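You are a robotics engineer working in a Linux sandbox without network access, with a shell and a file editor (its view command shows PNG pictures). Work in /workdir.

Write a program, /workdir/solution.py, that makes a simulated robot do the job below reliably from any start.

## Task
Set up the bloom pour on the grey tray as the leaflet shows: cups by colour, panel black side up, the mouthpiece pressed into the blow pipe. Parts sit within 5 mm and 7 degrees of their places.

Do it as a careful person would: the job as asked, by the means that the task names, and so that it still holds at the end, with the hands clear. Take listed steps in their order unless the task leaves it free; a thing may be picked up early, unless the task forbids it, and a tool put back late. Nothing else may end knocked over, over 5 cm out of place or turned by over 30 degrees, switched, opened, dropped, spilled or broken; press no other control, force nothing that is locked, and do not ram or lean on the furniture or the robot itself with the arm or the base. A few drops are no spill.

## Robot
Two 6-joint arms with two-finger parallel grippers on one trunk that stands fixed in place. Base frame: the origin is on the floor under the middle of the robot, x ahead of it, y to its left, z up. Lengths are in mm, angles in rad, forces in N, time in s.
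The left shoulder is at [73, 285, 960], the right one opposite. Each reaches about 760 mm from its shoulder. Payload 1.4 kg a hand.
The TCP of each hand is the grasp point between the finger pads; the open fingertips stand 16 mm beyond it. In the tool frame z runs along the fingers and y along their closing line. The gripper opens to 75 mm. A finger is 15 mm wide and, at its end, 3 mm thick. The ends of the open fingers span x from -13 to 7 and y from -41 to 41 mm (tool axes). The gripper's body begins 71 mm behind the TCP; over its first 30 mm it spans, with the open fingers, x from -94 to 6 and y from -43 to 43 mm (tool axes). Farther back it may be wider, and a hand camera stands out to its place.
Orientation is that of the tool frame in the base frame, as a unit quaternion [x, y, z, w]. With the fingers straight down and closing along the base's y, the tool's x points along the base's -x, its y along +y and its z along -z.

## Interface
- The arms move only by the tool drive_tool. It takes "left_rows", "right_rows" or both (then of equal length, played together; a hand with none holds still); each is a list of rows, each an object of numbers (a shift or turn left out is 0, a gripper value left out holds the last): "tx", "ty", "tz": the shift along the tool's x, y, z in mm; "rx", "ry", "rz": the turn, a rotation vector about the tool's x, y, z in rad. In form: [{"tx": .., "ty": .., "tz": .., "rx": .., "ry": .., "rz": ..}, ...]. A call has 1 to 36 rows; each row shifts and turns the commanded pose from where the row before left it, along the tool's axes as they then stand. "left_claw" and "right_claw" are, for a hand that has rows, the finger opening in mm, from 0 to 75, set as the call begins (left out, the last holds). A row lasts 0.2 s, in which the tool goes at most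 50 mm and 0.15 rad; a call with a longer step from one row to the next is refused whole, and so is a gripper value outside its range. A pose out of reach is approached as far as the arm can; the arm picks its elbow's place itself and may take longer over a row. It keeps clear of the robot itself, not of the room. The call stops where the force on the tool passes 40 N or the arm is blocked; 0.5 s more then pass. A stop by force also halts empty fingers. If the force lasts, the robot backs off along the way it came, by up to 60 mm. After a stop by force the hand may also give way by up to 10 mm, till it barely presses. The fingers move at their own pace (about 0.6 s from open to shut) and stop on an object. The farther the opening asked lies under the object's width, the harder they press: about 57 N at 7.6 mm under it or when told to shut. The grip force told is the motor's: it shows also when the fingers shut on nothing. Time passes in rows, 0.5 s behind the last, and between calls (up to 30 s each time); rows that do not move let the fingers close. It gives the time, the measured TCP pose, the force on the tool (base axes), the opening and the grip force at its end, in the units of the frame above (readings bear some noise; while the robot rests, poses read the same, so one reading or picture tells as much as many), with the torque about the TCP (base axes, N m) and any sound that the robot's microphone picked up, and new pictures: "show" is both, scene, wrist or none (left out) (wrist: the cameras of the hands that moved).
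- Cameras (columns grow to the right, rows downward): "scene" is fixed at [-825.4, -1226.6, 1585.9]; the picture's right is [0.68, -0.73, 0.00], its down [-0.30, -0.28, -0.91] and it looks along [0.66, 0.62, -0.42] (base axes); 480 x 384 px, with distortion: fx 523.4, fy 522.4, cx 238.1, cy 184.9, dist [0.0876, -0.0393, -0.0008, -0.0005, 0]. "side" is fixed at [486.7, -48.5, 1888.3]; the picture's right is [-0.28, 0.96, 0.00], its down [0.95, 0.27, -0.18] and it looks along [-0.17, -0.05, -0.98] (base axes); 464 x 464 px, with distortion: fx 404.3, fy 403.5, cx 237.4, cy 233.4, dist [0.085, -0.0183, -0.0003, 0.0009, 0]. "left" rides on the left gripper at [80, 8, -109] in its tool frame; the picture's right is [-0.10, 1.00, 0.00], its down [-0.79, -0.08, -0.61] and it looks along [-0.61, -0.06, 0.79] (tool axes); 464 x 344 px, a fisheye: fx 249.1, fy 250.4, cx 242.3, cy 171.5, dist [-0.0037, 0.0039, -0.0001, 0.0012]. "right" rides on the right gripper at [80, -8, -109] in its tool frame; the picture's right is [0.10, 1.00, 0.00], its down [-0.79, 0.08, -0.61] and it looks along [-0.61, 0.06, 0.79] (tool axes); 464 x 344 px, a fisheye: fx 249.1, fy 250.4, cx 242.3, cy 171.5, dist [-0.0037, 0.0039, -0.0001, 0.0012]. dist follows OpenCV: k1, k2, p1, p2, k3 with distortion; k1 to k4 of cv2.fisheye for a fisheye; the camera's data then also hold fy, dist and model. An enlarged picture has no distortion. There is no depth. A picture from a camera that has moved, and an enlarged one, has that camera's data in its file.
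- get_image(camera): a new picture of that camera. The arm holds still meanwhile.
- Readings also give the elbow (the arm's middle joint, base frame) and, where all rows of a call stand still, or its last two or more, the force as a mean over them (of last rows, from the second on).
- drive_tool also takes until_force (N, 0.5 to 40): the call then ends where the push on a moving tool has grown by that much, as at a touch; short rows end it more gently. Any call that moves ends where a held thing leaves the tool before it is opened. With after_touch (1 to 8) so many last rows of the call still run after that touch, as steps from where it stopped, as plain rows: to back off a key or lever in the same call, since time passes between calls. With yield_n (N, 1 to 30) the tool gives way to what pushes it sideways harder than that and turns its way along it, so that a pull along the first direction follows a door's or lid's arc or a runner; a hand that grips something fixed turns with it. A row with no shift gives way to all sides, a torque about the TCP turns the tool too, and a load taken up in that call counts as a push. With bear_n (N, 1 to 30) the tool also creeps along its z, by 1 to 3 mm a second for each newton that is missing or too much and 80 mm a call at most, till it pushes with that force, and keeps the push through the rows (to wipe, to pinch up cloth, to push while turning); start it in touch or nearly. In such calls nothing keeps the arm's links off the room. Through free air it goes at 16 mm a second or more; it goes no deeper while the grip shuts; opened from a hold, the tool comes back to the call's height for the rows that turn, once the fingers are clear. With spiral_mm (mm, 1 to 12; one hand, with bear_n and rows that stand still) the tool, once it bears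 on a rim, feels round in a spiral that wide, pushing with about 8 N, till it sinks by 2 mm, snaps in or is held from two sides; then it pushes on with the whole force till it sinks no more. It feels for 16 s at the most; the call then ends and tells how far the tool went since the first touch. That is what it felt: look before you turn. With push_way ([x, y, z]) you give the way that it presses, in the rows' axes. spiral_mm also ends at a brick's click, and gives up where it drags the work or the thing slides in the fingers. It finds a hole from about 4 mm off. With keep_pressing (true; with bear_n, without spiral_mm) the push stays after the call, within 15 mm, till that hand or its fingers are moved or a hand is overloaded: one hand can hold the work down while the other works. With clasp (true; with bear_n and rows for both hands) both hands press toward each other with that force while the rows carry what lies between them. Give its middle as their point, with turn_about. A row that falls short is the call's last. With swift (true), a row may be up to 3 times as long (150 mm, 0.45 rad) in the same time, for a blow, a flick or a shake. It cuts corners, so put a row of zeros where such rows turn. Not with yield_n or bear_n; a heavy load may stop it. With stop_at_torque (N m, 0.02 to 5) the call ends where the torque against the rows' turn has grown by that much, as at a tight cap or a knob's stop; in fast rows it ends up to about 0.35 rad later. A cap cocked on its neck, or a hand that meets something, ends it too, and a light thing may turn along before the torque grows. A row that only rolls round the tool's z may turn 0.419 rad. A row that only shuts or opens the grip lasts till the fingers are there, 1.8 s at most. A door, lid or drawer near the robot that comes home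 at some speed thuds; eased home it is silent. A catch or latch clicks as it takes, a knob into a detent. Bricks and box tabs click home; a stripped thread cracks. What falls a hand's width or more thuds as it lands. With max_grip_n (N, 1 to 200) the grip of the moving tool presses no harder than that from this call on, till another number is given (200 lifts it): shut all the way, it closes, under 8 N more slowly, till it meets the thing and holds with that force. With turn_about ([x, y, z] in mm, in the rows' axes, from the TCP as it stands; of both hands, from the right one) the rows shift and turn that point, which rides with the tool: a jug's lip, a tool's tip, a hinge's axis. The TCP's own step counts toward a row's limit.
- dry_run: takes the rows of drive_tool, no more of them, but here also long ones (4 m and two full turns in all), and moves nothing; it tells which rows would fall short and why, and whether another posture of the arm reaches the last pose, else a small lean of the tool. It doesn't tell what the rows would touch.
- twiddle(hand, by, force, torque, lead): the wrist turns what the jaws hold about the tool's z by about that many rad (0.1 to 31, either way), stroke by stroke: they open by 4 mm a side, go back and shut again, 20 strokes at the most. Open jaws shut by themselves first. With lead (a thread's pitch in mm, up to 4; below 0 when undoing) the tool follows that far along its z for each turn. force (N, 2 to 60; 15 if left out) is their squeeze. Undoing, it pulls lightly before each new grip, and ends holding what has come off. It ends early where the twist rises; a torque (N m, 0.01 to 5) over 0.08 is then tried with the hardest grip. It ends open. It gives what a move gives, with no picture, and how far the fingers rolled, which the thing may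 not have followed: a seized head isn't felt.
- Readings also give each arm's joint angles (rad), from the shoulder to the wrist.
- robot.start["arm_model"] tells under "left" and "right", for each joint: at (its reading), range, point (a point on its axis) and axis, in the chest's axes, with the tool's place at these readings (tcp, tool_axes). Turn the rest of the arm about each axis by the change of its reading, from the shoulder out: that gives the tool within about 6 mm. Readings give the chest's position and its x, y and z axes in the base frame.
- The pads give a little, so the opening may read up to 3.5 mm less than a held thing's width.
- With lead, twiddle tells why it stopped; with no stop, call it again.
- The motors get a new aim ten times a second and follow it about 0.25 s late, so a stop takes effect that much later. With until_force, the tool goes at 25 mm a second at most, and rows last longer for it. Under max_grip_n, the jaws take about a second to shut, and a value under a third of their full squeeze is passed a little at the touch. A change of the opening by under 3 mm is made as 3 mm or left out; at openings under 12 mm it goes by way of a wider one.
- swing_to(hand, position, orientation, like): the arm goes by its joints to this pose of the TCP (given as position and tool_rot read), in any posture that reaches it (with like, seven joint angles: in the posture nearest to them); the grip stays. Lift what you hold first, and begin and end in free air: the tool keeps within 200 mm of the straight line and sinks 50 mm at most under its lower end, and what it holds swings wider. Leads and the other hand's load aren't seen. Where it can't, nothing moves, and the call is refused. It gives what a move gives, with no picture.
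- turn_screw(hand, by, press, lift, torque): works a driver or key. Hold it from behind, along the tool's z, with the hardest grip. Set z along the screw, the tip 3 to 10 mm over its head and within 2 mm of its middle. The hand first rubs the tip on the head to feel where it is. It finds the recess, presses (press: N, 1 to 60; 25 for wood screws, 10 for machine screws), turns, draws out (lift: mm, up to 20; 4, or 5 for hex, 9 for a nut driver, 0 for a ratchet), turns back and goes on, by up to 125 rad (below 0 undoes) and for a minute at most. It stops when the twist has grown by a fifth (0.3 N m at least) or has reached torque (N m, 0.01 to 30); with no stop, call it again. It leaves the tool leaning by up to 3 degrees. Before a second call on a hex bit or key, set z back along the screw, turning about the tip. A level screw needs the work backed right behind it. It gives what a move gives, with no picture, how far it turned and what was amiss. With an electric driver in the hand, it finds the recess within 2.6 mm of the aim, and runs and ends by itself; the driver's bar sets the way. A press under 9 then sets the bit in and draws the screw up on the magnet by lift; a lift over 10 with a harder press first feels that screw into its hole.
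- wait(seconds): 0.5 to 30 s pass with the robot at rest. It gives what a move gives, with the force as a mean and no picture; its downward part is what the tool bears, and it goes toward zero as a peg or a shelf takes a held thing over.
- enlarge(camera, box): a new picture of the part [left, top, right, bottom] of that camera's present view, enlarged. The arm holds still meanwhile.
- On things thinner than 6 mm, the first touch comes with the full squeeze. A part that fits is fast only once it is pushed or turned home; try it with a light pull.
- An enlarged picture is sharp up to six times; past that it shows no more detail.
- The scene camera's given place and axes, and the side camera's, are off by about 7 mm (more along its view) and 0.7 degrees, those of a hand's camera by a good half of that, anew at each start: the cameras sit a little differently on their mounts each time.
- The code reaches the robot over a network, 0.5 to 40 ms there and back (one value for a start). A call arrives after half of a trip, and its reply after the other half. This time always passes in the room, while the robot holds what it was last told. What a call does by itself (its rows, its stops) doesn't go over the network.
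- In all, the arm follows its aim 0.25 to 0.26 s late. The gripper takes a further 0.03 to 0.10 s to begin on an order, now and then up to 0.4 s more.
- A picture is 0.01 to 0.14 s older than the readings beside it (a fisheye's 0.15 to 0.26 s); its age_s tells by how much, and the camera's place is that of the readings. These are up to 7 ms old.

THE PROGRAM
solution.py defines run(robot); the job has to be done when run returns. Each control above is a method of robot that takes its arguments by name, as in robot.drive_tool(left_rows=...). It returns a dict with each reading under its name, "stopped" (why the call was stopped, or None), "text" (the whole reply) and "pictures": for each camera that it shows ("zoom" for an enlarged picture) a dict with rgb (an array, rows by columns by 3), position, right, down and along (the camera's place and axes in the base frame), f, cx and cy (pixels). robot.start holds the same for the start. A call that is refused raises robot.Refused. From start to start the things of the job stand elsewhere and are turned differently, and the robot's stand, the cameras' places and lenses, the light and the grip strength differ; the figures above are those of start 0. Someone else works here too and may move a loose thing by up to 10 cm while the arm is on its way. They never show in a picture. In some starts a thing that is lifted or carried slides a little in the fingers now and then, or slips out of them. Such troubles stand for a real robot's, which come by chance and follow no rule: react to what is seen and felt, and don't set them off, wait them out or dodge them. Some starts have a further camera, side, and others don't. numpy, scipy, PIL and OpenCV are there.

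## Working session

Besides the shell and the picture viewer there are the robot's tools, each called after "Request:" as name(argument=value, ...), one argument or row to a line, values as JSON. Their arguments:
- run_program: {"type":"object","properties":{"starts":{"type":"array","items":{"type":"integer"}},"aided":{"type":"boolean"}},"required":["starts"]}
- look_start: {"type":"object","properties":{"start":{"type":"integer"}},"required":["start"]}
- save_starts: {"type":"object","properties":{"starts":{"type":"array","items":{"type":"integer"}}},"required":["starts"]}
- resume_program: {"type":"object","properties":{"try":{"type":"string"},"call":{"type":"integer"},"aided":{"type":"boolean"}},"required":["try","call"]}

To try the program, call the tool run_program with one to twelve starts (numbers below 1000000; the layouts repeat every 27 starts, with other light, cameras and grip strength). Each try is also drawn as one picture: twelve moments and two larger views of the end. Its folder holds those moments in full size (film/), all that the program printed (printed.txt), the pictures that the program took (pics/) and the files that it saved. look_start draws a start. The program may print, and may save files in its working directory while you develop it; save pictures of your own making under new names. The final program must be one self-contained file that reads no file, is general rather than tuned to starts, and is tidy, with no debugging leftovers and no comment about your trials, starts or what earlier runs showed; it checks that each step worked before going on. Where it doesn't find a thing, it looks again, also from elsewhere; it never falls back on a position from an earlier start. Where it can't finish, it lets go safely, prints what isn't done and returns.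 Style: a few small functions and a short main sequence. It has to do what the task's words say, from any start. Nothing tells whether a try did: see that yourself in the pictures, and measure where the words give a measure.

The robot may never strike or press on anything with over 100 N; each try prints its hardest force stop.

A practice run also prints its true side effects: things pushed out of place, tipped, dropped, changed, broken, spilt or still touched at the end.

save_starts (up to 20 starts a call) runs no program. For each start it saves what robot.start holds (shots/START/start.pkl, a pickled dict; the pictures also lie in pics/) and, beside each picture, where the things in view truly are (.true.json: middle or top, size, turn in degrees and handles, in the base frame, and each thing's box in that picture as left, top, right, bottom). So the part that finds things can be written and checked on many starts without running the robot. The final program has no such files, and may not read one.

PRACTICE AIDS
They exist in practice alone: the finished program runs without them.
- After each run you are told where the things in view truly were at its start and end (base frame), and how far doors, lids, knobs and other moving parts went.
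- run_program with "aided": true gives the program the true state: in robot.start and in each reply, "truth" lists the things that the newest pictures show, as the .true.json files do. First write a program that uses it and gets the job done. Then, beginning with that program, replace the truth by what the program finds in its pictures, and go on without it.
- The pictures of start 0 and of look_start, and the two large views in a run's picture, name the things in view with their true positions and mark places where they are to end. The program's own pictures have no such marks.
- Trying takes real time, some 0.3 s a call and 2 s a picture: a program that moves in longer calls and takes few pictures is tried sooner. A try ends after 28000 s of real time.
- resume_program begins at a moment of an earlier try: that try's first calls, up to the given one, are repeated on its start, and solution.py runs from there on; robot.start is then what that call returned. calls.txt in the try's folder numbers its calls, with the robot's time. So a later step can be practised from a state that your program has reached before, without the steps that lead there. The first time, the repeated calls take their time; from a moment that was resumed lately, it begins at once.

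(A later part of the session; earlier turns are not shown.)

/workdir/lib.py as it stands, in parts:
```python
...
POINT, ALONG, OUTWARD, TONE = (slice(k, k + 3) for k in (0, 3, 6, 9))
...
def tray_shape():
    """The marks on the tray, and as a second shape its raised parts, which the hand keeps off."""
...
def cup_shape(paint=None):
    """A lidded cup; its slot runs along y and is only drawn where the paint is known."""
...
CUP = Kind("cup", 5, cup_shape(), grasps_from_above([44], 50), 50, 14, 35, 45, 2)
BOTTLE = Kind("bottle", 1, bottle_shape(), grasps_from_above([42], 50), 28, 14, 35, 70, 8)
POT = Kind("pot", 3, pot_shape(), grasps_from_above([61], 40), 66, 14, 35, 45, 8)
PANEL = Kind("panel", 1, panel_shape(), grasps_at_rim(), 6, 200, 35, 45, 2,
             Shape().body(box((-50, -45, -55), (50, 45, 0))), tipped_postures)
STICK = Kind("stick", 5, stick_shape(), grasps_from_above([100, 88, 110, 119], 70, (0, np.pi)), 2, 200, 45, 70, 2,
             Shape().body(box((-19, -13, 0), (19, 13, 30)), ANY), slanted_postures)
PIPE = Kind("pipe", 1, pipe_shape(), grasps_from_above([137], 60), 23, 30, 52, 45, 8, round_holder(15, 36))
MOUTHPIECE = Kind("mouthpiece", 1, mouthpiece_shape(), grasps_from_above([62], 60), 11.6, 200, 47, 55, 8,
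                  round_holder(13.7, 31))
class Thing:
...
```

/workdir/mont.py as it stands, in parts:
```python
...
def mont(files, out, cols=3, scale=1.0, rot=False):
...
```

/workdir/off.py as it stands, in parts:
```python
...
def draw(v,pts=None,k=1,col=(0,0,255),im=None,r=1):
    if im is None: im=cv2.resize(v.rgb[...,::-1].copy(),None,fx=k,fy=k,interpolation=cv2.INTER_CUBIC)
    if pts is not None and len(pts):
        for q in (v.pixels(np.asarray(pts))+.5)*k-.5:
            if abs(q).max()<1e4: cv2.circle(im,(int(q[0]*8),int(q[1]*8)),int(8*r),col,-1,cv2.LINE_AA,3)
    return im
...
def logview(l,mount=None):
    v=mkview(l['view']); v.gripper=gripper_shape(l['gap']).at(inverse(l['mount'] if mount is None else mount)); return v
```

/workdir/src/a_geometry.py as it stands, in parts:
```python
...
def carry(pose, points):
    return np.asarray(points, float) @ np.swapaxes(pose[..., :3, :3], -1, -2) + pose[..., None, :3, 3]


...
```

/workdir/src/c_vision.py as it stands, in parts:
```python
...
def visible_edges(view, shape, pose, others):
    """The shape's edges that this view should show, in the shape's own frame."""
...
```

```bash
cd /workdir && cat src/f_find.py && cat src/g_plan.py && cat x/dbg.py x/s1.py off.py sh.py lay.py pl.py pl3.py
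```

```text
# ---------------------------------------------------------------- looking, and finding the tray and the parts

def find_tray(bench, hand):
    """Finds the tray under the hand, and so gives the arm's model its first correction."""
    for position, yaw in (((220, -200, 40), -20), ((280, -260, 50), -40), ((200, -120, 50), 0)):
        hand.move(hand.own(position, yaw, 0))
        hand.find_fingers()
        view, offsets, guesses = hand.picture(), grid_offsets(140, 180, 5), []
        for turned in turn(2, np.radians(np.arange(-12, 13, 3))):
            scores = match_scores(view, placed(bench.marks.outline(view.pose[:3, 3])[::4], turned), offsets, 3)
            guesses.append((scores.max(), shift(offsets[scores.argmax()]) @ turned))
        pose = max(guesses, key=lambda guess: guess[0])[1]
        for _ in range(2):
            fit = Fit([view], bench.marks, pose, doubt(20, 5), (), WIDE)
            pose = fit.pose
        if fit.seen > 150 and fit.share > 0.55:
            weight, camera = np.linalg.inv(doubt(3, 1)), inverse(pose) @ view.pose
            for k in range(4):
                hand.learn(weight, weight @ step_between(np.eye(4), hand.camera @ inverse(camera)), doubt(8 / 2 ** k, 3 / 2 ** k))
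            view.pose = hand.camera
            hand.calibrate(view, bench.marks, ())
            return
    raise Trouble("the tray was not found")


def look(bench, hand, spreads=FINE):
    """A picture from where the hand is, its pose corrected by the marks on the tray."""
    if hand.held:
        hand.held.put(hand.pose @ hand.hold)
    view = hand.picture()
    hand.calibrate(view, bench.marks, bench.solids(), spreads)
    return view


def look_at(bench, hand, points, distance, earlier=(), *without):
    """Takes the hand to where it sees the points and the tray well, away from the places of earlier views."""
    middle = np.mean(points, 0)
    turns = np.array([pointing(yaw, pitch) for yaw in ALL_ROUND for pitch in np.radians((0, 15, 30, 45))])
    poses = np.vstack([shift(middle) @ turns @ shift(-share * distance * Z) for share in (1, 0.8)])
    poses = poses[bench.slack(hand, poses, hand.gap, bench.obstacles(hand)) > 10]
    marks, solids, costs = bench.marks.outline(900 * Z)[::12, POINT], bench.solids(*without), []
    for pose in poses:
        hand.lens.pose = pose @ hand.mount
        eye = hand.lens.pose[:3, 3]
        shown = [hand.lens.holds(hand.lens.pixels(each), 10) & ~hand.lens.masked(each) for each in (points, marks)]
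        sameness = sum(np.exp(-np.linalg.norm(eye - view.pose[:3, 3]) / 90) for view in earlier)
        effort = np.linalg.norm(step_between(hand.pose, pose) * np.repeat((1, 150), 3)) / 1500
        costs.append(3 * sameness + effort + 0.5 * (1 + pose[2, 2]) - min(0.5, shown[1].mean())
                     - 3 * (shown[0] & ~hidden(points, eye, solids, 0)).mean())
    for pose in poses[np.argsort(costs)[:5]]:
        try:
            bench.travel(hand, pose)
        except NoWay:
            continue
        return look(bench, hand, WIDE)
    raise NoWay(f"the {hand.side} arm finds no place to look from")


def patch(middle, half_x, half_y):
    return grid_offsets(half_x, half_y, min(half_x, half_y) / 2) + (*middle[:2], 20)


def explore(bench, hand):
    """Calibrates the arm over the tray, and returns views of its side of the board."""
    find_tray(bench, hand)
    tray_views, views = [], []
    for y in (50, 0, 50):
        tray_views.append(look_at(bench, hand, patch((0, y * hand.sign), 90, 90), 220, tray_views))
    for x in (-70, 70, 0):
        views.append(look_at(bench, hand, patch((x, 300 * hand.sign), 100, 110), 230, views))
    return views
# ---------------------------------------------------------------- choosing hands and grasps

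HOVER = 16.0
EASY, SECOND_LEG = 22.0, 6.0


@dataclass
class Stances:
    """For each grasp of a kind, relative to the resting thing: where the fingers shut or open, and where they pass."""
    costs: np.ndarray
    tools: np.ndarray
    entries: np.ndarray


def stances(bench, hand, thing, rest, place, spins, gap, height):
    """The best posture at a thing resting there, for each grasp; the cost is infinite where room lacks."""
    kind = thing.kind
    variants = [(spin @ tools, spin @ entries, cost) for spin in turn(2, np.arange(spins) * 2 * np.pi / spins)
                for tools, entries, cost in kind.postures(kind.tools, place)]
    tools, entries, extra = (np.array(column) for column in zip(*variants))
    obstacles, slack = bench.obstacles(hand, thing), np.full(tools.shape[:2], AMPLE)
    passing = [rest @ entries @ shift(-share * kind.back * Z) for share in (1, 0.5, 0)]
    for poses in [rest @ tools, raised(rest @ tools, height), raised(rest @ tools, height / 2), *passing]:
        left = slack >= TIGHT
        slack[left] = np.minimum(slack[left], bench.slack(hand, poses[left], gap, obstacles))
    costs = np.where(slack >= TIGHT, 60 / (np.abs(slack) + 2), np.inf) + extra[:, None]
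    costs += 0.5 * np.abs(hand.angles_for(rest @ tools)[..., 5])
    best = costs.argmin(0), np.arange(len(kind.tools))
    return Stances(costs[best], tools[best], entries[best])


def taking(bench, thing, place=None):
    """Both hands' stances for taking the thing from where it is, or from a place."""
    rest, kind = thing.pose if place is None else place.pose, thing.kind
    return {hand: stances(bench, hand, thing, rest, place or thing.place, 1, kind.opening, kind.lift) for hand in bench.hands}


def leaving(bench, thing, place):
    kind = thing.kind
    return {hand: stances(bench, hand, thing, place.pose, place, kind.spins, kind.release, place.depth + HOVER)
            for hand in bench.hands}


class Leg:
    """One hand takes a thing from a resting pose and brings it to a place, by the best grasp not ruled out."""

    def __init__(self, thing, rest, place, starts, ends):
        self.thing, self.rest, self.place, self.starts, self.ends = thing, rest, place, starts, ends
        self.costs = np.array([starts[hand].costs + ends[hand].costs + thing.kind.costs for hand in starts])
        self.select()

    def select(self):
        side, grasp = self.choice = np.unravel_index(self.costs.argmin(), self.costs.shape)
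        self.cost, self.hand, self.grasp = self.costs.min(), list(self.starts)[side], self.thing.kind.tools[grasp]
        start, end = self.starts[self.hand], self.ends[self.hand]
        self.take, self.come, self.leave, self.go = (poses[grasp] for poses in (start.tools, start.entries, end.tools, end.entries))

    def has_route(self, bench):
        kind = self.thing.kind
        lifted, above = raised(self.rest @ self.take, kind.lift), raised(self.place.pose @ self.leave, self.place.depth + HOVER)
        try:
            bench.route(self.hand, lifted, above, kind.width, self.thing, inverse(self.grasp))
            return True
        except NoWay:
            self.costs[self.choice] = np.inf
            self.select()
            return False


def total(legs):
    return sum(leg.cost + SECOND_LEG for leg in legs) - SECOND_LEG


def stops(bench, thing, place):
    """Places where the thing may be put down on its way, to be taken anew."""
    if thing.kind is STICK:
        taken = [stick.pose[:3, 3] for stick in bench.all(STICK)]
        return [Place(pose, 30, 0.4) for pose in bench.stick_holders if np.linalg.norm(taken - pose[:3, 3], axis=1).min() > 15]
    if thing.kind is PANEL:
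        return [Place(place.pose @ shift((x, 0, 0)) @ turn(2, yaw)) for x in (0, 30) for yaw in (-0.3, 0.0, 0.4)]
    spots = grid_offsets(140, 375, 25)
    spots[:, 2] = np.where((np.abs(spots[:, :2]) < (150, 165)).all(1), FLOOR, 0)
    room = np.min([solid.distance(spots + 6 * Z) for solid in bench.solids(thing) + bench.fixtures], 0)
    spots = bench.random.permutation(spots[room > np.abs(thing.kind.corners[:, :2]).max() + 8])
    return [] if thing.kind.holder else [Place(shift(spot) @ turn(2, bench.random.uniform(0, np.pi))) for spot in spots[:24]]


def choose(bench, pairs):
    """The easiest way, as one or two legs, to bring one of the things to its place."""
    starts = {thing: taking(bench, thing) for thing in dict(pairs)}
    ends = {pair: leaving(bench, *pair) for pair in pairs}
    ways = [[Leg(thing, thing.pose, place, starts[thing], ends[thing, place])] for thing, place in pairs]
    detours = ([Leg(thing, thing.pose, stop, starts[thing], leaving(bench, thing, stop)),
                Leg(thing, stop.pose, place, taking(bench, thing, stop), ends[thing, place])]
               for thing, place in pairs for stop in stops(bench, thing, place))
    for _ in range(30):
        if min(map(total, ways)) > EASY:
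            ways.extend(detours)
        way = min(ways, key=total)
        if np.isinf(total(way)):
            break
        if all(leg.has_route(bench) for leg in way):
            return way
    raise Trouble(f"no way to bring the {pairs[0][0]} to its place")
import pickle, time, sys, traceback
np.set_printoptions(precision=1, suppress=True, linewidth=200)
LOG=[]; DEG=np.array([1,1,1,57.3,57.3,57.3]); T0=time.time()
def P(x,y,z,yaw=0,pitch=0): return shift((x,y,z))@pointing(np.radians(yaw),np.radians(pitch))
_picture=Hand.picture
def picture(self,around=None):
    v=_picture(self,around); f=sys._getframe(1); names=[]
    while f and len(names)<3: names.append(f.f_code.co_name); f=f.f_back
    LOG.append(dict(tag='<'.join(names),side=self.side,v=v,tool=self.pose,angles=self.angles,gap=self.gap,mount=self.mount,held=str(self.held),hold=self.hold,t=self.reply['time_s'],
        things=[(t.kind.name,t.paint,t.pose) for t in BENCH[0].things] if BENCH else []))
    return v
Hand.picture=picture
BENCH=[]
_init=Bench.__init__
def init(self,*a): _init(self,*a); BENCH.append(self)
Bench.__init__=init
_cal=Hand.calibrate
def calibrate(self,view,*a):
    f=_cal(self,view,*a); dbg(f'  #{len(LOG)-1} cal {self.side[0]} {f.seen} {f.share:.2f}',f.step*DEG); return f
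Hand.calibrate=calibrate
DBG=open('dbg.txt','w')
def dbg(*a): print(*a,file=DBG,flush=True)
def dump():
    for l in LOG: l['view']={k:x for k,x in l.pop('v').__dict__.items() if k not in('images','gripper')}
    pickle.dump((LOG,[(h.errors,h.leads) for h in BENCH[0].hands]),open('log.pkl','wb'))
def run(robot):
    bench=Bench([Hand(robot,s) for s in ('left','right')])
    try:
        for h in bench.hands[::-1]: h.move(h.rest,rests=0)
        for h in bench.hands:
            explore(bench,h); bench.park(h)
        print(round(time.time()-T0),h.reply['time_s'])
    except Exception: traceback.print_exc()
    finally: dump()
import pickle,time,glob
from lib import *
from mont import mont
np.set_printoptions(precision=1,suppress=True,linewidth=200)
def mkview(d):
    v=View.__new__(View); v.gripper=(); v.__dict__.update(d); v.images={}; return v
def draw(v,pts=None,k=1,col=(0,0,255),im=None,r=1):
    if im is None: im=cv2.resize(v.rgb[...,::-1].copy(),None,fx=k,fy=k,interpolation=cv2.INTER_CUBIC)
    if pts is not None and len(pts):
        for q in (v.pixels(np.asarray(pts))+.5)*k-.5:
            if abs(q).max()<1e4: cv2.circle(im,(int(q[0]*8),int(q[1]*8)),int(8*r),col,-1,cv2.LINE_AA,3)
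    return im
class FakeRobot:
    def __init__(s,n): s.start=pickle.load(open(f'shots/{n}/start.pkl','rb'))
DEG=np.array([1,1,1,57.3,57.3,57.3])

def logview(l,mount=None):
    v=mkview(l['view']); v.gripper=gripper_shape(l['gap']).at(inverse(l['mount'] if mount is None else mount)); return v
from off import *
import sys
LOG=pickle.load(open(sys.argv[1]+'/log.pkl','rb'))[0]
if len(sys.argv)<3:
    print([(i,l['tag']) for i,l in enumerate(LOG)])
else:
    ix=[int(a) for a in sys.argv[4:]]; ims=[]
    for i in ix:
        im=LOG[i]['view']['rgb'][::-1,::-1,::-1].copy(); cv2.putText(im,f"{i} {LOG[i]['tag']}",(3,14),0,0.5,(0,255,0),1); ims.append(im)
    mont(ims,'v/a.png',int(sys.argv[2]),float(sys.argv[3]))
from off import *
import json
OFFS={0:(0,0),5:(0,0),10:(0,0),11:(0,0),12:(0,0),18:(0,0),1:(100,150),4:(100,150),14:(100,150),2:(0,50),13:(0,50),19:(0,50),3:(50,0),15:(50,0),6:(100,100),8:(100,100),16:(100,100),7:(50,50),9:(50,50),17:(50,50)}
def truth(n):
    T={}
    for f in glob.glob(f'shots/{n}/pics/*.true.json'):
        for t in json.load(open(f))['things']: T[(t['name'],tuple(t['centre']))]=t
    o=np.array([342+OFFS[n%27][0],OFFS[n%27][1],0]); out=[]
    for (k,c),t in sorted(T.items()):
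        p=np.array(c)-o; p[2]=0; kind=[K for K in (CUP,BOTTLE,POT,PANEL,STICK,PIPE) if K.name in k][0]
        yaw=np.radians(t['yaw'])+(np.pi/2 if kind in (CUP,PANEL) else 0)
        if kind is PANEL: p[2]=55
        th=Thing(kind,shift(p)@turn(2,yaw))
        if kind is CUP: th.paint=k.split()[1]
        out.append(th)
    for K,ps in ((STICK,[(141,-195-41*k,0) for k in range(5)]),(PIPE,[(35,-395,0)]),(MOUTHPIECE,[(110,-400,0)])):
        out=[t for t in out if t.kind is not K]+[Thing(K,shift(p)) for p in ps]
    return out
def fake(n,off=None):
    r=FakeRobot(n); hands=[Hand(r,s) for s in ('left','right')]; off=OFFS[n%27] if off is None else off
    for h in hands:
        h.errors[PLACE]=np.array(TRAY_GUESS)-(342+off[0],off[1],729); h.reply=dict(h.reply); park(h)
    b=Bench(hands); b.things=truth(n); b.unexplored=[]
    for t in b.things:
        if t.kind.holder: b.holders+=t.kind.holder.at(t.pose)
    return b
def park(h): h.angles=h.angles_for(h.root(h.errors)@shift((220,0,60))@pointing(0,np.radians(25)))
from lay import *
import sys
def desc(p):
    T=p.rest@p.take; pitch=np.degrees(np.arccos(-T[2,2])); y=T[:3,1] if p.thing.kind is not PANEL else np.cross(Z,T[:3,2])
    E=p.place.pose@p.leave; g=p.choice[1]
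    return f"{p.hand.side[0]}{p.thing.paint[:2] if p.thing.paint else ''}[{p.starts[p.hand].costs[g]:.0f}+{p.ends[p.hand].costs[g]:.0f} y{np.degrees(np.arctan2(-y[0],y[1])):.0f} p{pitch:.0f}"+(f"/{np.degrees(np.arccos(-E[2,2])):.0f}" if p.thing.kind is PANEL else f" h{p.grasp[2,3]:.0f}{'s' if lean(p.leave@inverse(p.grasp))>.01 else ''}" if p.thing.kind is STICK else '')+"]"
def sim(b,p):
    h,t=p.hand,p.thing; k=t.kind; s=''
    try: b.route(h,h.pose,t.pose@p.come@shift(-k.back*Z),k.opening)
    except Trouble: s+='!ROUTE1'
    t.put(upright(p.place.pose@p.leave@inverse(p.grasp)) if k is not PANEL else p.place.pose); t.place=p.place
    try: b.route(h,p.place.pose@p.go@shift(-k.back*Z),h.pose,k.release)
    except Trouble: s+='!ROUTE3'
    return s
def job(n,off=None,only=None):
    b=fake(n,off); t0=time.time(); print(n,off or OFFS[n]); b.stick_holders=[t.pose for t in b.all(STICK)]
    def steps():
        yield CUP,[Place(shift(RINGS[p]),15,paint=p) for p in PAINTS]
        yield BOTTLE,[Place(shift(BOTTLE_RING),17)]
        yield POT,[Place(shift(d),10) for d in DISCS]
        yield PANEL,[Place(shift(PANEL_PLACE))]
        yield STICK,[Place(shift(RINGS[p])@shift(2*Z)@turn(2,np.pi/2),48) for p in PAINTS]
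        yield PIPE,[Place(shift(SOCKET),40)]
        yield MOUTHPIECE,[Place(shift(SOCKET)@shift(128*Z),18)]
    for kind,places in steps():
        s=[]; todo=list(places)
        if only and kind.name not in only:
            for p in places:
                t=[t for t in b.all(kind) if t.place is None and t.paint==p.paint][0]; t.put(p.pose); t.place=p
            continue
        while todo:
            free=[t for t in b.all(kind) if t.place is None]
            try:
                if kind is STICK:
                    ways=[]
                    for p in todo:
                        try: ways.append(choose(b,[(t,p) for t in free]))
                        except Trouble: pass
                    if not ways: raise Trouble
                    way=max(ways,key=total)
                else: way=choose(b,[(t,p) for t in free for p in todo if t.paint==p.paint])
            except Trouble: s.append(f'NONE{[places.index(p) for p in todo]}'); break
            todo.remove(way[-1].place)
            s.append((f'{way[0].thing.pose[1,3]:.0f}>{places.index(way[-1].place)}:' if len(places)>1 and kind is not CUP else '')+'>'.join(desc(p)+sim(b,p) for i,p in enumerate(way)))
        print('  ',kind.name,' '.join(s))
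    print('  t',round(time.time()-t0))
if __name__=='__main__':
    for a in sys.argv[2:]:
        a=[int(x) for x in a.split(',')]; job(a[0],tuple(a[1:]) or None,None if sys.argv[1]=='all' else sys.argv[1])
from pl import *
def setup(off,upto):
    b=fake(8,off)
    for t in b.all(CUP): t.put(shift(RINGS[t.paint]))
    b.all(BOTTLE)[0].put(shift(BOTTLE_RING))
    for t,d in zip(b.all(POT),DISCS): t.put(shift(d))
    if upto>0: b.all(PANEL)[0].put(shift(PANEL_PLACE))
    return b
def why(b,h,t,T,gap):
    q=h.angles_for(T); c,r=h.balls(q,gap); r=r+np.clip(r-8,0,3); best=(99,)
    for o in b.obstacles(h,t):
        d=o.distance(c)-r
        if d.min()<best[0]: best=(round(d.min()),int(d.argmin()),c[d.argmin()].round(),((o.low+o.high)/2).round())
    c,r=h.balls(q,gap,True); d=PLATFORM.distance(c)-r-PLATFORM_GUARD
    return f"obst {best} guard {d.min():.0f}#{d.argmin()} joint {70*joint_room(q):.0f} {np.degrees(q).round()}"
if __name__=='__main__':
  np.set_printoptions(precision=0)
  G=list(itertools.product((90, 270), range(-30, 31, 10), range(-30, 31, 10), (-90, 90)))
  for off in [(0,0)]:
    b=setup(off,0); t=b.all(PANEL)[0]; h=b.hands[1]; P=Place(shift(PANEL_PLACE))
    s,e=taking(b,h,t,t.pose),leaving(b,h,t,P)
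    print('pick',[(G[i][1:],round(s.costs[i])) for i in np.flatnonzero(np.isfinite(s.costs))])
    print('place',[(G[i][1:],round(e.costs[i])) for i in np.flatnonzero(np.isfinite(e.costs)) if G[i][0]==270])
    for g in [(270,20,0,-90),(270,30,-20,-90),(270,10,20,-90),(270,0,10,-90),(270,0,-10,90),(270,30,-30,90)]:
        i=G.index(g); print(g,'yaw',np.degrees(np.arctan2(PANEL.tools[i,1,2],PANEL.tools[i,0,2])).round())
        for nm,rest,hg in (('pick',t.pose,42),('place',P.pose,80)):
            for tip in (9,15): print('   ',nm,tip,why(b,h,t,rest@tipped(PANEL.tools[i],np.radians(tip),hg),75))
            print('   ',nm,'entry',why(b,h,t,rest@PANEL.entries[i],75)); print('   ',nm,'back',why(b,h,t,rest@PANEL.entries[i]@shift(-50*Z),75))
```

```bash
cd /workdir && ls runs | tail -8 && ls runs/012_start0 && tail -5 runs/012_start0/calls.txt | cut -c1-600 && cat runs/012_start0/printed.txt && for s in 0 4 6 15; do echo $s; cat runs/012_start$s/dbg.txt; done
```

```text
008_start0
009_start18
010_start18
011_start18
012_start0
012_start15
012_start4
012_start6
calls.txt
dbg.txt
film
film.png
log.pkl
pics
printed.txt
solution.py
14 22.9 s get_image
15 27.3 s drive_tool
16 27.3 s get_image
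17 28.9 s drive_tool
18 28.9 s get_image
Traceback (most recent call last):
  File "solution.py", line 1185, in run
    explore(bench,h); bench.park(h)
                      ~~~~~~~~~~^^^
  File "solution.py", line 973, in park
    self.travel(hand, hand.rest, rests=0)
    ~~~~~~~~~~~^^^^^^^^^^^^^^^^^^^^^^^^^^
  File "solution.py", line 967, in travel
    stopped = hand.move(*self.route(hand, hand.pose, goal, hand.gap, hand.held, hand.hold), **options)
  File "solution.py", line 672, in move
    return self.drive(np.clip(path, JOINT_LOW + FRICTION_LEAD, JOINT_HIGH - FRICTION_LEAD), **options)
           ~~~~~~~~~~^^^^^^^^^^^^^^^^^^^^^^^^^^^^^^^^^^^^^^^^^^^^^^^^^^^^^^^^^^^^^^^^^^^^^^^^^^^^^^^^^
  File "solution.py", line 631, in drive
    return self.play(aims + aims[-1:] * rests, **options)
           ~~~~~~~~~^^^^^^^^^^^^^^^^^^^^^^^^^^^^^^^^^^^^^
  File "solution.py", line 640, in play
    self.reply = self.robot.drive_tool(**{f"{self.side}_rows": rows}, **options)
                 ~~~~~~~~~~~~~~~~~~~~~^^^^^^^^^^^^^^^^^^^^^^^^^^^^^^^^^^^^^^^^^^
Refused: row 1 steps farther than a row can; nothing moved
0
  #2 cal l 614 0.80 [-0.1  0.1  0.1  0.1 -0.   0. ]
  #3 cal l 416 0.55 [ 1.2 -3.7  4.  -1.2 -0.6 -0.4]
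  #4 cal l 480 0.70 [ 0.4  0.3 -0.1 -0.4  0.2  0.1]
  #5 cal l 552 0.82 [-2.  -0.8  0.1  0.1  0.4  0.1]
  #6 cal l 516 0.72 [ 0.5 -1.8  0.1 -0.   0.   0. ]
  #7 cal l 521 0.65 [ 6.1  0.1  3.8 -0.3 -0.2  0.4]
  #8 cal l 228 0.37 [ 4.8  4.6 -0.8  0.3 -0.1  0.6]
4
  #2 cal l 668 0.88 [ 0.4 -0.2  0.2 -0.3  0.2  0.1]
  #3 cal l 679 0.86 [ 10.1 -12.    2.4  -1.5  -0.3  -0.3]
  #4 cal l 542 0.82 [-6.1  0.9 -3.8  0.6  1.1 -0.3]
  #5 cal l 605 0.85 [-1.  -0.2  0.2 -0.1  0.   0.1]
  #6 cal l 201 0.28 [-7.   1.  -6.9  0.2  0.4 -0. ]
  #7 cal l 464 0.73 [ 1.5 -1.3  0.   0.2 -0.2 -0.1]
  #8 cal l 459 0.76 [-0.7  1.6 -2.1  0.1  0.2  0.2]
  #11 cal r 350 0.73 [ 0.1  0.   0.  -0.1 -0.1  0. ]
  #12 cal r 561 0.69 [ 0.2  5.  -1.4  0.7 -0.4 -0.4]
  #13 cal r 586 0.79 [ 3.   3.3  3.7  1.2 -0.2 -0.2]
  #14 cal r 507 0.67 [-0.8  1.5  1.2  0.2 -0.   0.2]
  #15 cal r 372 0.58 [ 1.3 -0.9 -1.8 -0.3  0.1 -0.1]
  #16 cal r 349 0.51 [-0.6  0.5 -0.2 -0.2 -0.1  0. ]
  #17 cal r 465 0.63 [-2.2 -1.1 -3.1 -0.4  0.2  0.1]
6
  #2 cal l 588 0.89 [-0.  -0.  -0.1 -0.2 -0.1  0. ]
  #3 cal l 597 0.80 [ 1.   0.3  8.2 -0.4 -0.5  0.2]
  #4 cal l 531 0.77 [ 2.6 -2.8  3.8 -0.8 -0.6  0.3]
  #5 cal l 576 0.89 [ 5.3 -0.1  0.2  0.  -0.3  0.1]
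  #6 cal l 506 0.73 [-1.8 -3.9 -3.1 -0.5  0.6  0.2]
  #7 cal l 330 0.71 [ 1.8  0.2 -0.2  0.2 -0.3 -0.1]
  #8 cal l 388 0.83 [ 2.6  0.1  0.1  0.2 -0.2 -0.1]
  #11 cal r 552 0.82 [ 0.1  0.   0.1 -0.1  0.1  0. ]
  #12 cal r 493 0.68 [ 6.4  4.1  6.6  0.2 -0.1 -0.6]
  #13 cal r 546 0.75 [-2.2  2.4  0.2  0.3  0.3  0. ]
  #14 cal r 592 0.79 [ 0.8  0.5 -0.8  0.1  0.  -0. ]
  #15 cal r 388 0.74 [-1.2  0.9 -2.5 -0.2  0.2  0.1]
  #16 cal r 481 0.69 [-0.  -0.3 -0.6 -0.2 -0.1  0. ]
  #17 cal r 412 0.74 [ 0.2  0.3 -0.4 -0.1 -0.   0.1]
15
  #2 cal l 551 0.75 [ 0.2  0.   0.2  0.3 -0.  -0.1]
  #3 cal l 690 0.88 [ 7.4  1.4  1.2  0.4 -0.6  0.2]
  #4 cal l 554 0.83 [-0.2  0.3 -0.5 -0.3 -0.1  0. ]
  #5 cal l 610 0.77 [-6.8 -2.  -0.7 -0.1  0.3 -0.2]
  #6 cal l 409 0.77 [ 1.5 -0.1  0.8 -0.  -0.2 -0. ]
  #7 cal l 499 0.83 [-0.7 -0.  -1.3  0.  -0.   0. ]
  #8 cal l 266 0.79 [-1.6  0.9 -1.5  0.2  0.2 -0. ]
  #11 cal r 601 0.87 [-0.1  0.   0.2  0.3  0.   0. ]
  #12 cal r 726 0.90 [ 3.4  0.7  4.6 -0.2 -0.5 -0.3]
  #13 cal r 631 0.85 [ 4.7  0.2  1.4  0.1 -1.1  0.1]
  #14 cal r 574 0.88 [ 1.2 -1.  -0.6 -0.3  0.1 -0.1]
  #15 cal r 409 0.85 [ 3.3  0.6  0.3 -0.1 -0.3  0. ]
  #16 cal r 410 0.77 [ 0.8  0.2  1.7 -0.2 -0.3  0.2]
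  #17 cal r 471 0.73 [-3.2  4.5  2.8  0.4 -0.1  0.2]
```

```bash
cd /workdir && cat > sh2.py <<'EOF'
from off import *
import sys
# overlays of the tray marks and logged things on logged views: RUN cols scale idx...
LOG=pickle.load(open(sys.argv[1]+'/log.pkl','rb'))[0]
marks=tray_shape()[0]; K={k.name:k for k in (CUP,BOTTLE,POT,PANEL,STICK,PIPE,MOUTHPIECE)}
k=float(sys.argv[3]); ims=[]
for i in [int(a) for a in sys.argv[4:]]:
    l=LOG[i]; v=logview(l); kk=k*464/v.rgb.shape[1]
    th=[]
    for n,p,pose in l['things']:
        t=Thing(K[n],pose)
        if p: t.shape=cup_shape(p)
        th.append(t)
    sol=[s for t in th for s in t.solids]
    im=draw(v,visible_edges(v,marks,np.eye(4),sol)[:,POINT],kk,(0,0,255),r=0.7)
    for t in th:
        e=visible_edges(v,t.shape,t.pose,[s for o in th if o is not t for s in o.solids])
        draw(v,carry(t.pose,e[:,POINT]),kk,(0,255,0),im,0.7)
    im=im[::-1,::-1].copy(); cv2.putText(im,f"{i} {l['tag'][:40]}",(3,14),0,0.5,(0,255,255),1); ims.append(im)
mont(ims,'v/a.png',int(sys.argv[2]),1)
EOF
cat mont.py; python sh2.py runs/012_start0 3 1.3 3 4 5 6 7 8
```

```text
import sys, cv2, numpy as np
def mont(files, out, cols=3, scale=1.0, rot=False):
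    ims=[cv2.imread(f) if isinstance(f,str) else f for f in files]
    if rot: ims=[i[::-1,::-1].copy() for i in ims]
    ims=[cv2.resize(i,None,fx=scale,fy=scale,interpolation=cv2.INTER_CUBIC) for i in ims]
    h=max(i.shape[0] for i in ims); w=max(i.shape[1] for i in ims)
    rows=(len(ims)+cols-1)//cols
    M=np.zeros((rows*h,cols*w,3),np.uint8)
    for k,i in enumerate(ims):
        M[k//cols*h:k//cols*h+i.shape[0],k%cols*w:k%cols*w+i.shape[1]]=i
        if isinstance(files[k],str):
            p=files[k].split('/')
            cv2.putText(M,(p[1][-9:]+' ' if len(p)>2 else '')+p[-1][:-4],(k%cols*w+3,k//cols*h+13),0,0.45,(0,255,0),1)
    cv2.imwrite(out,M)
if __name__=='__main__':
    mont(sys.argv[4:],sys.argv[1],int(sys.argv[2]),abs(float(sys.argv[3])),float(sys.argv[3])<0)
```

View /workdir/v/a.png

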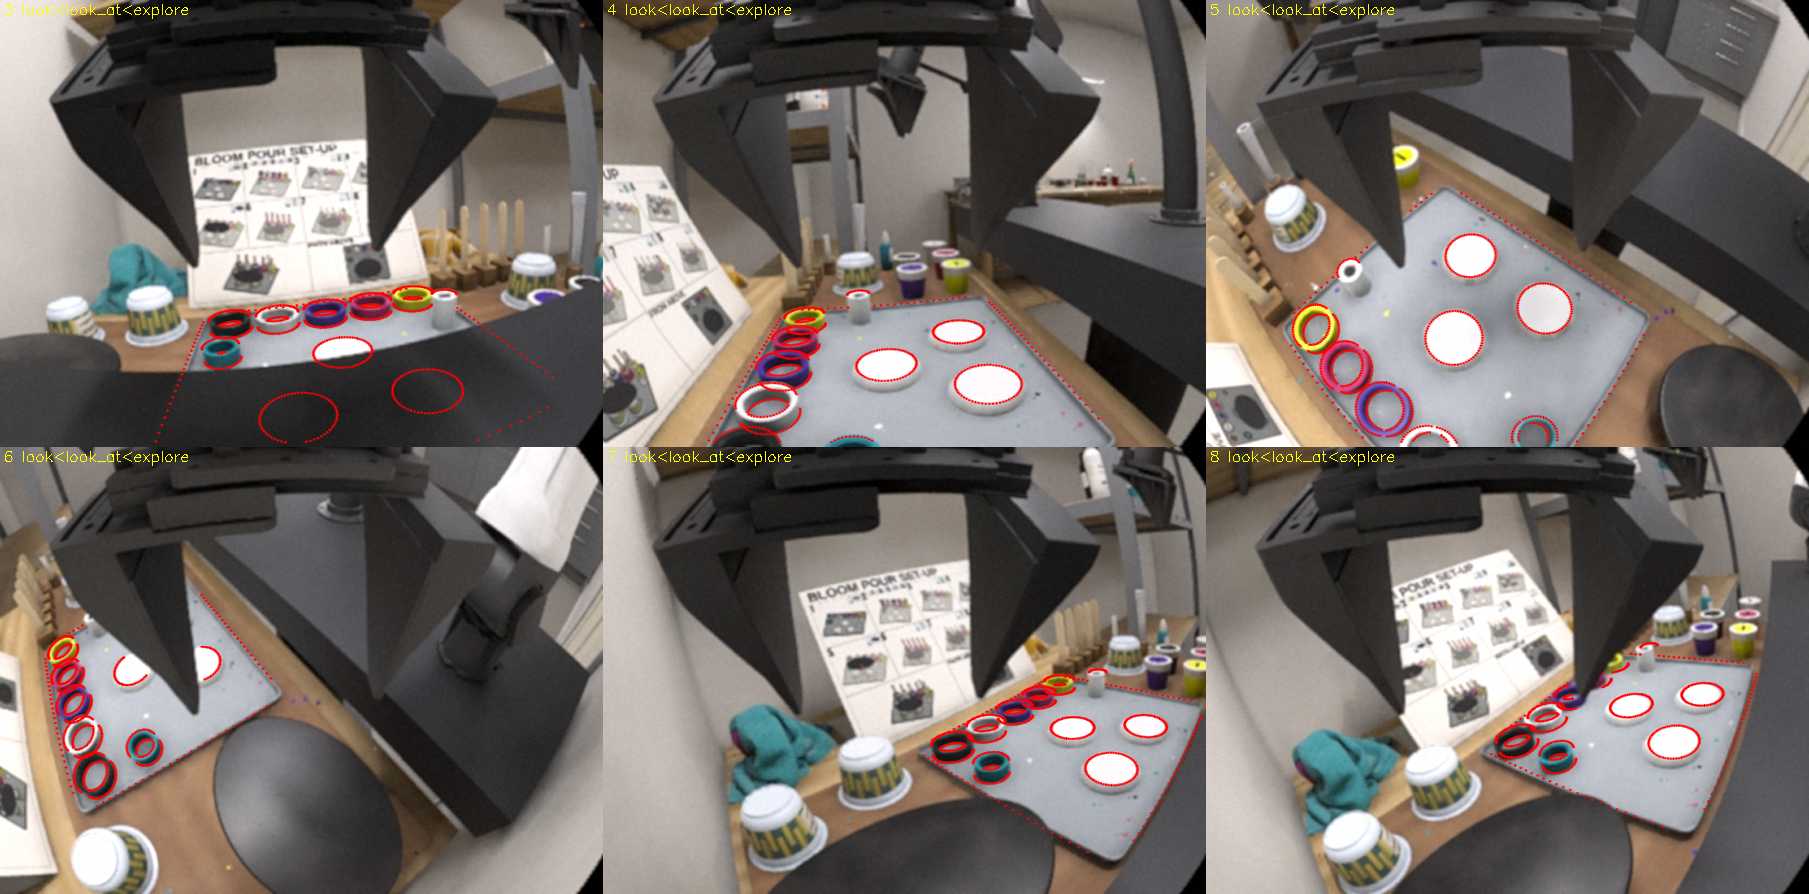

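```bash
cd /workdir && python sh2.py runs/012_start4 3 1.3 6 7 8 15 16 17
```

```text
(no output)
```

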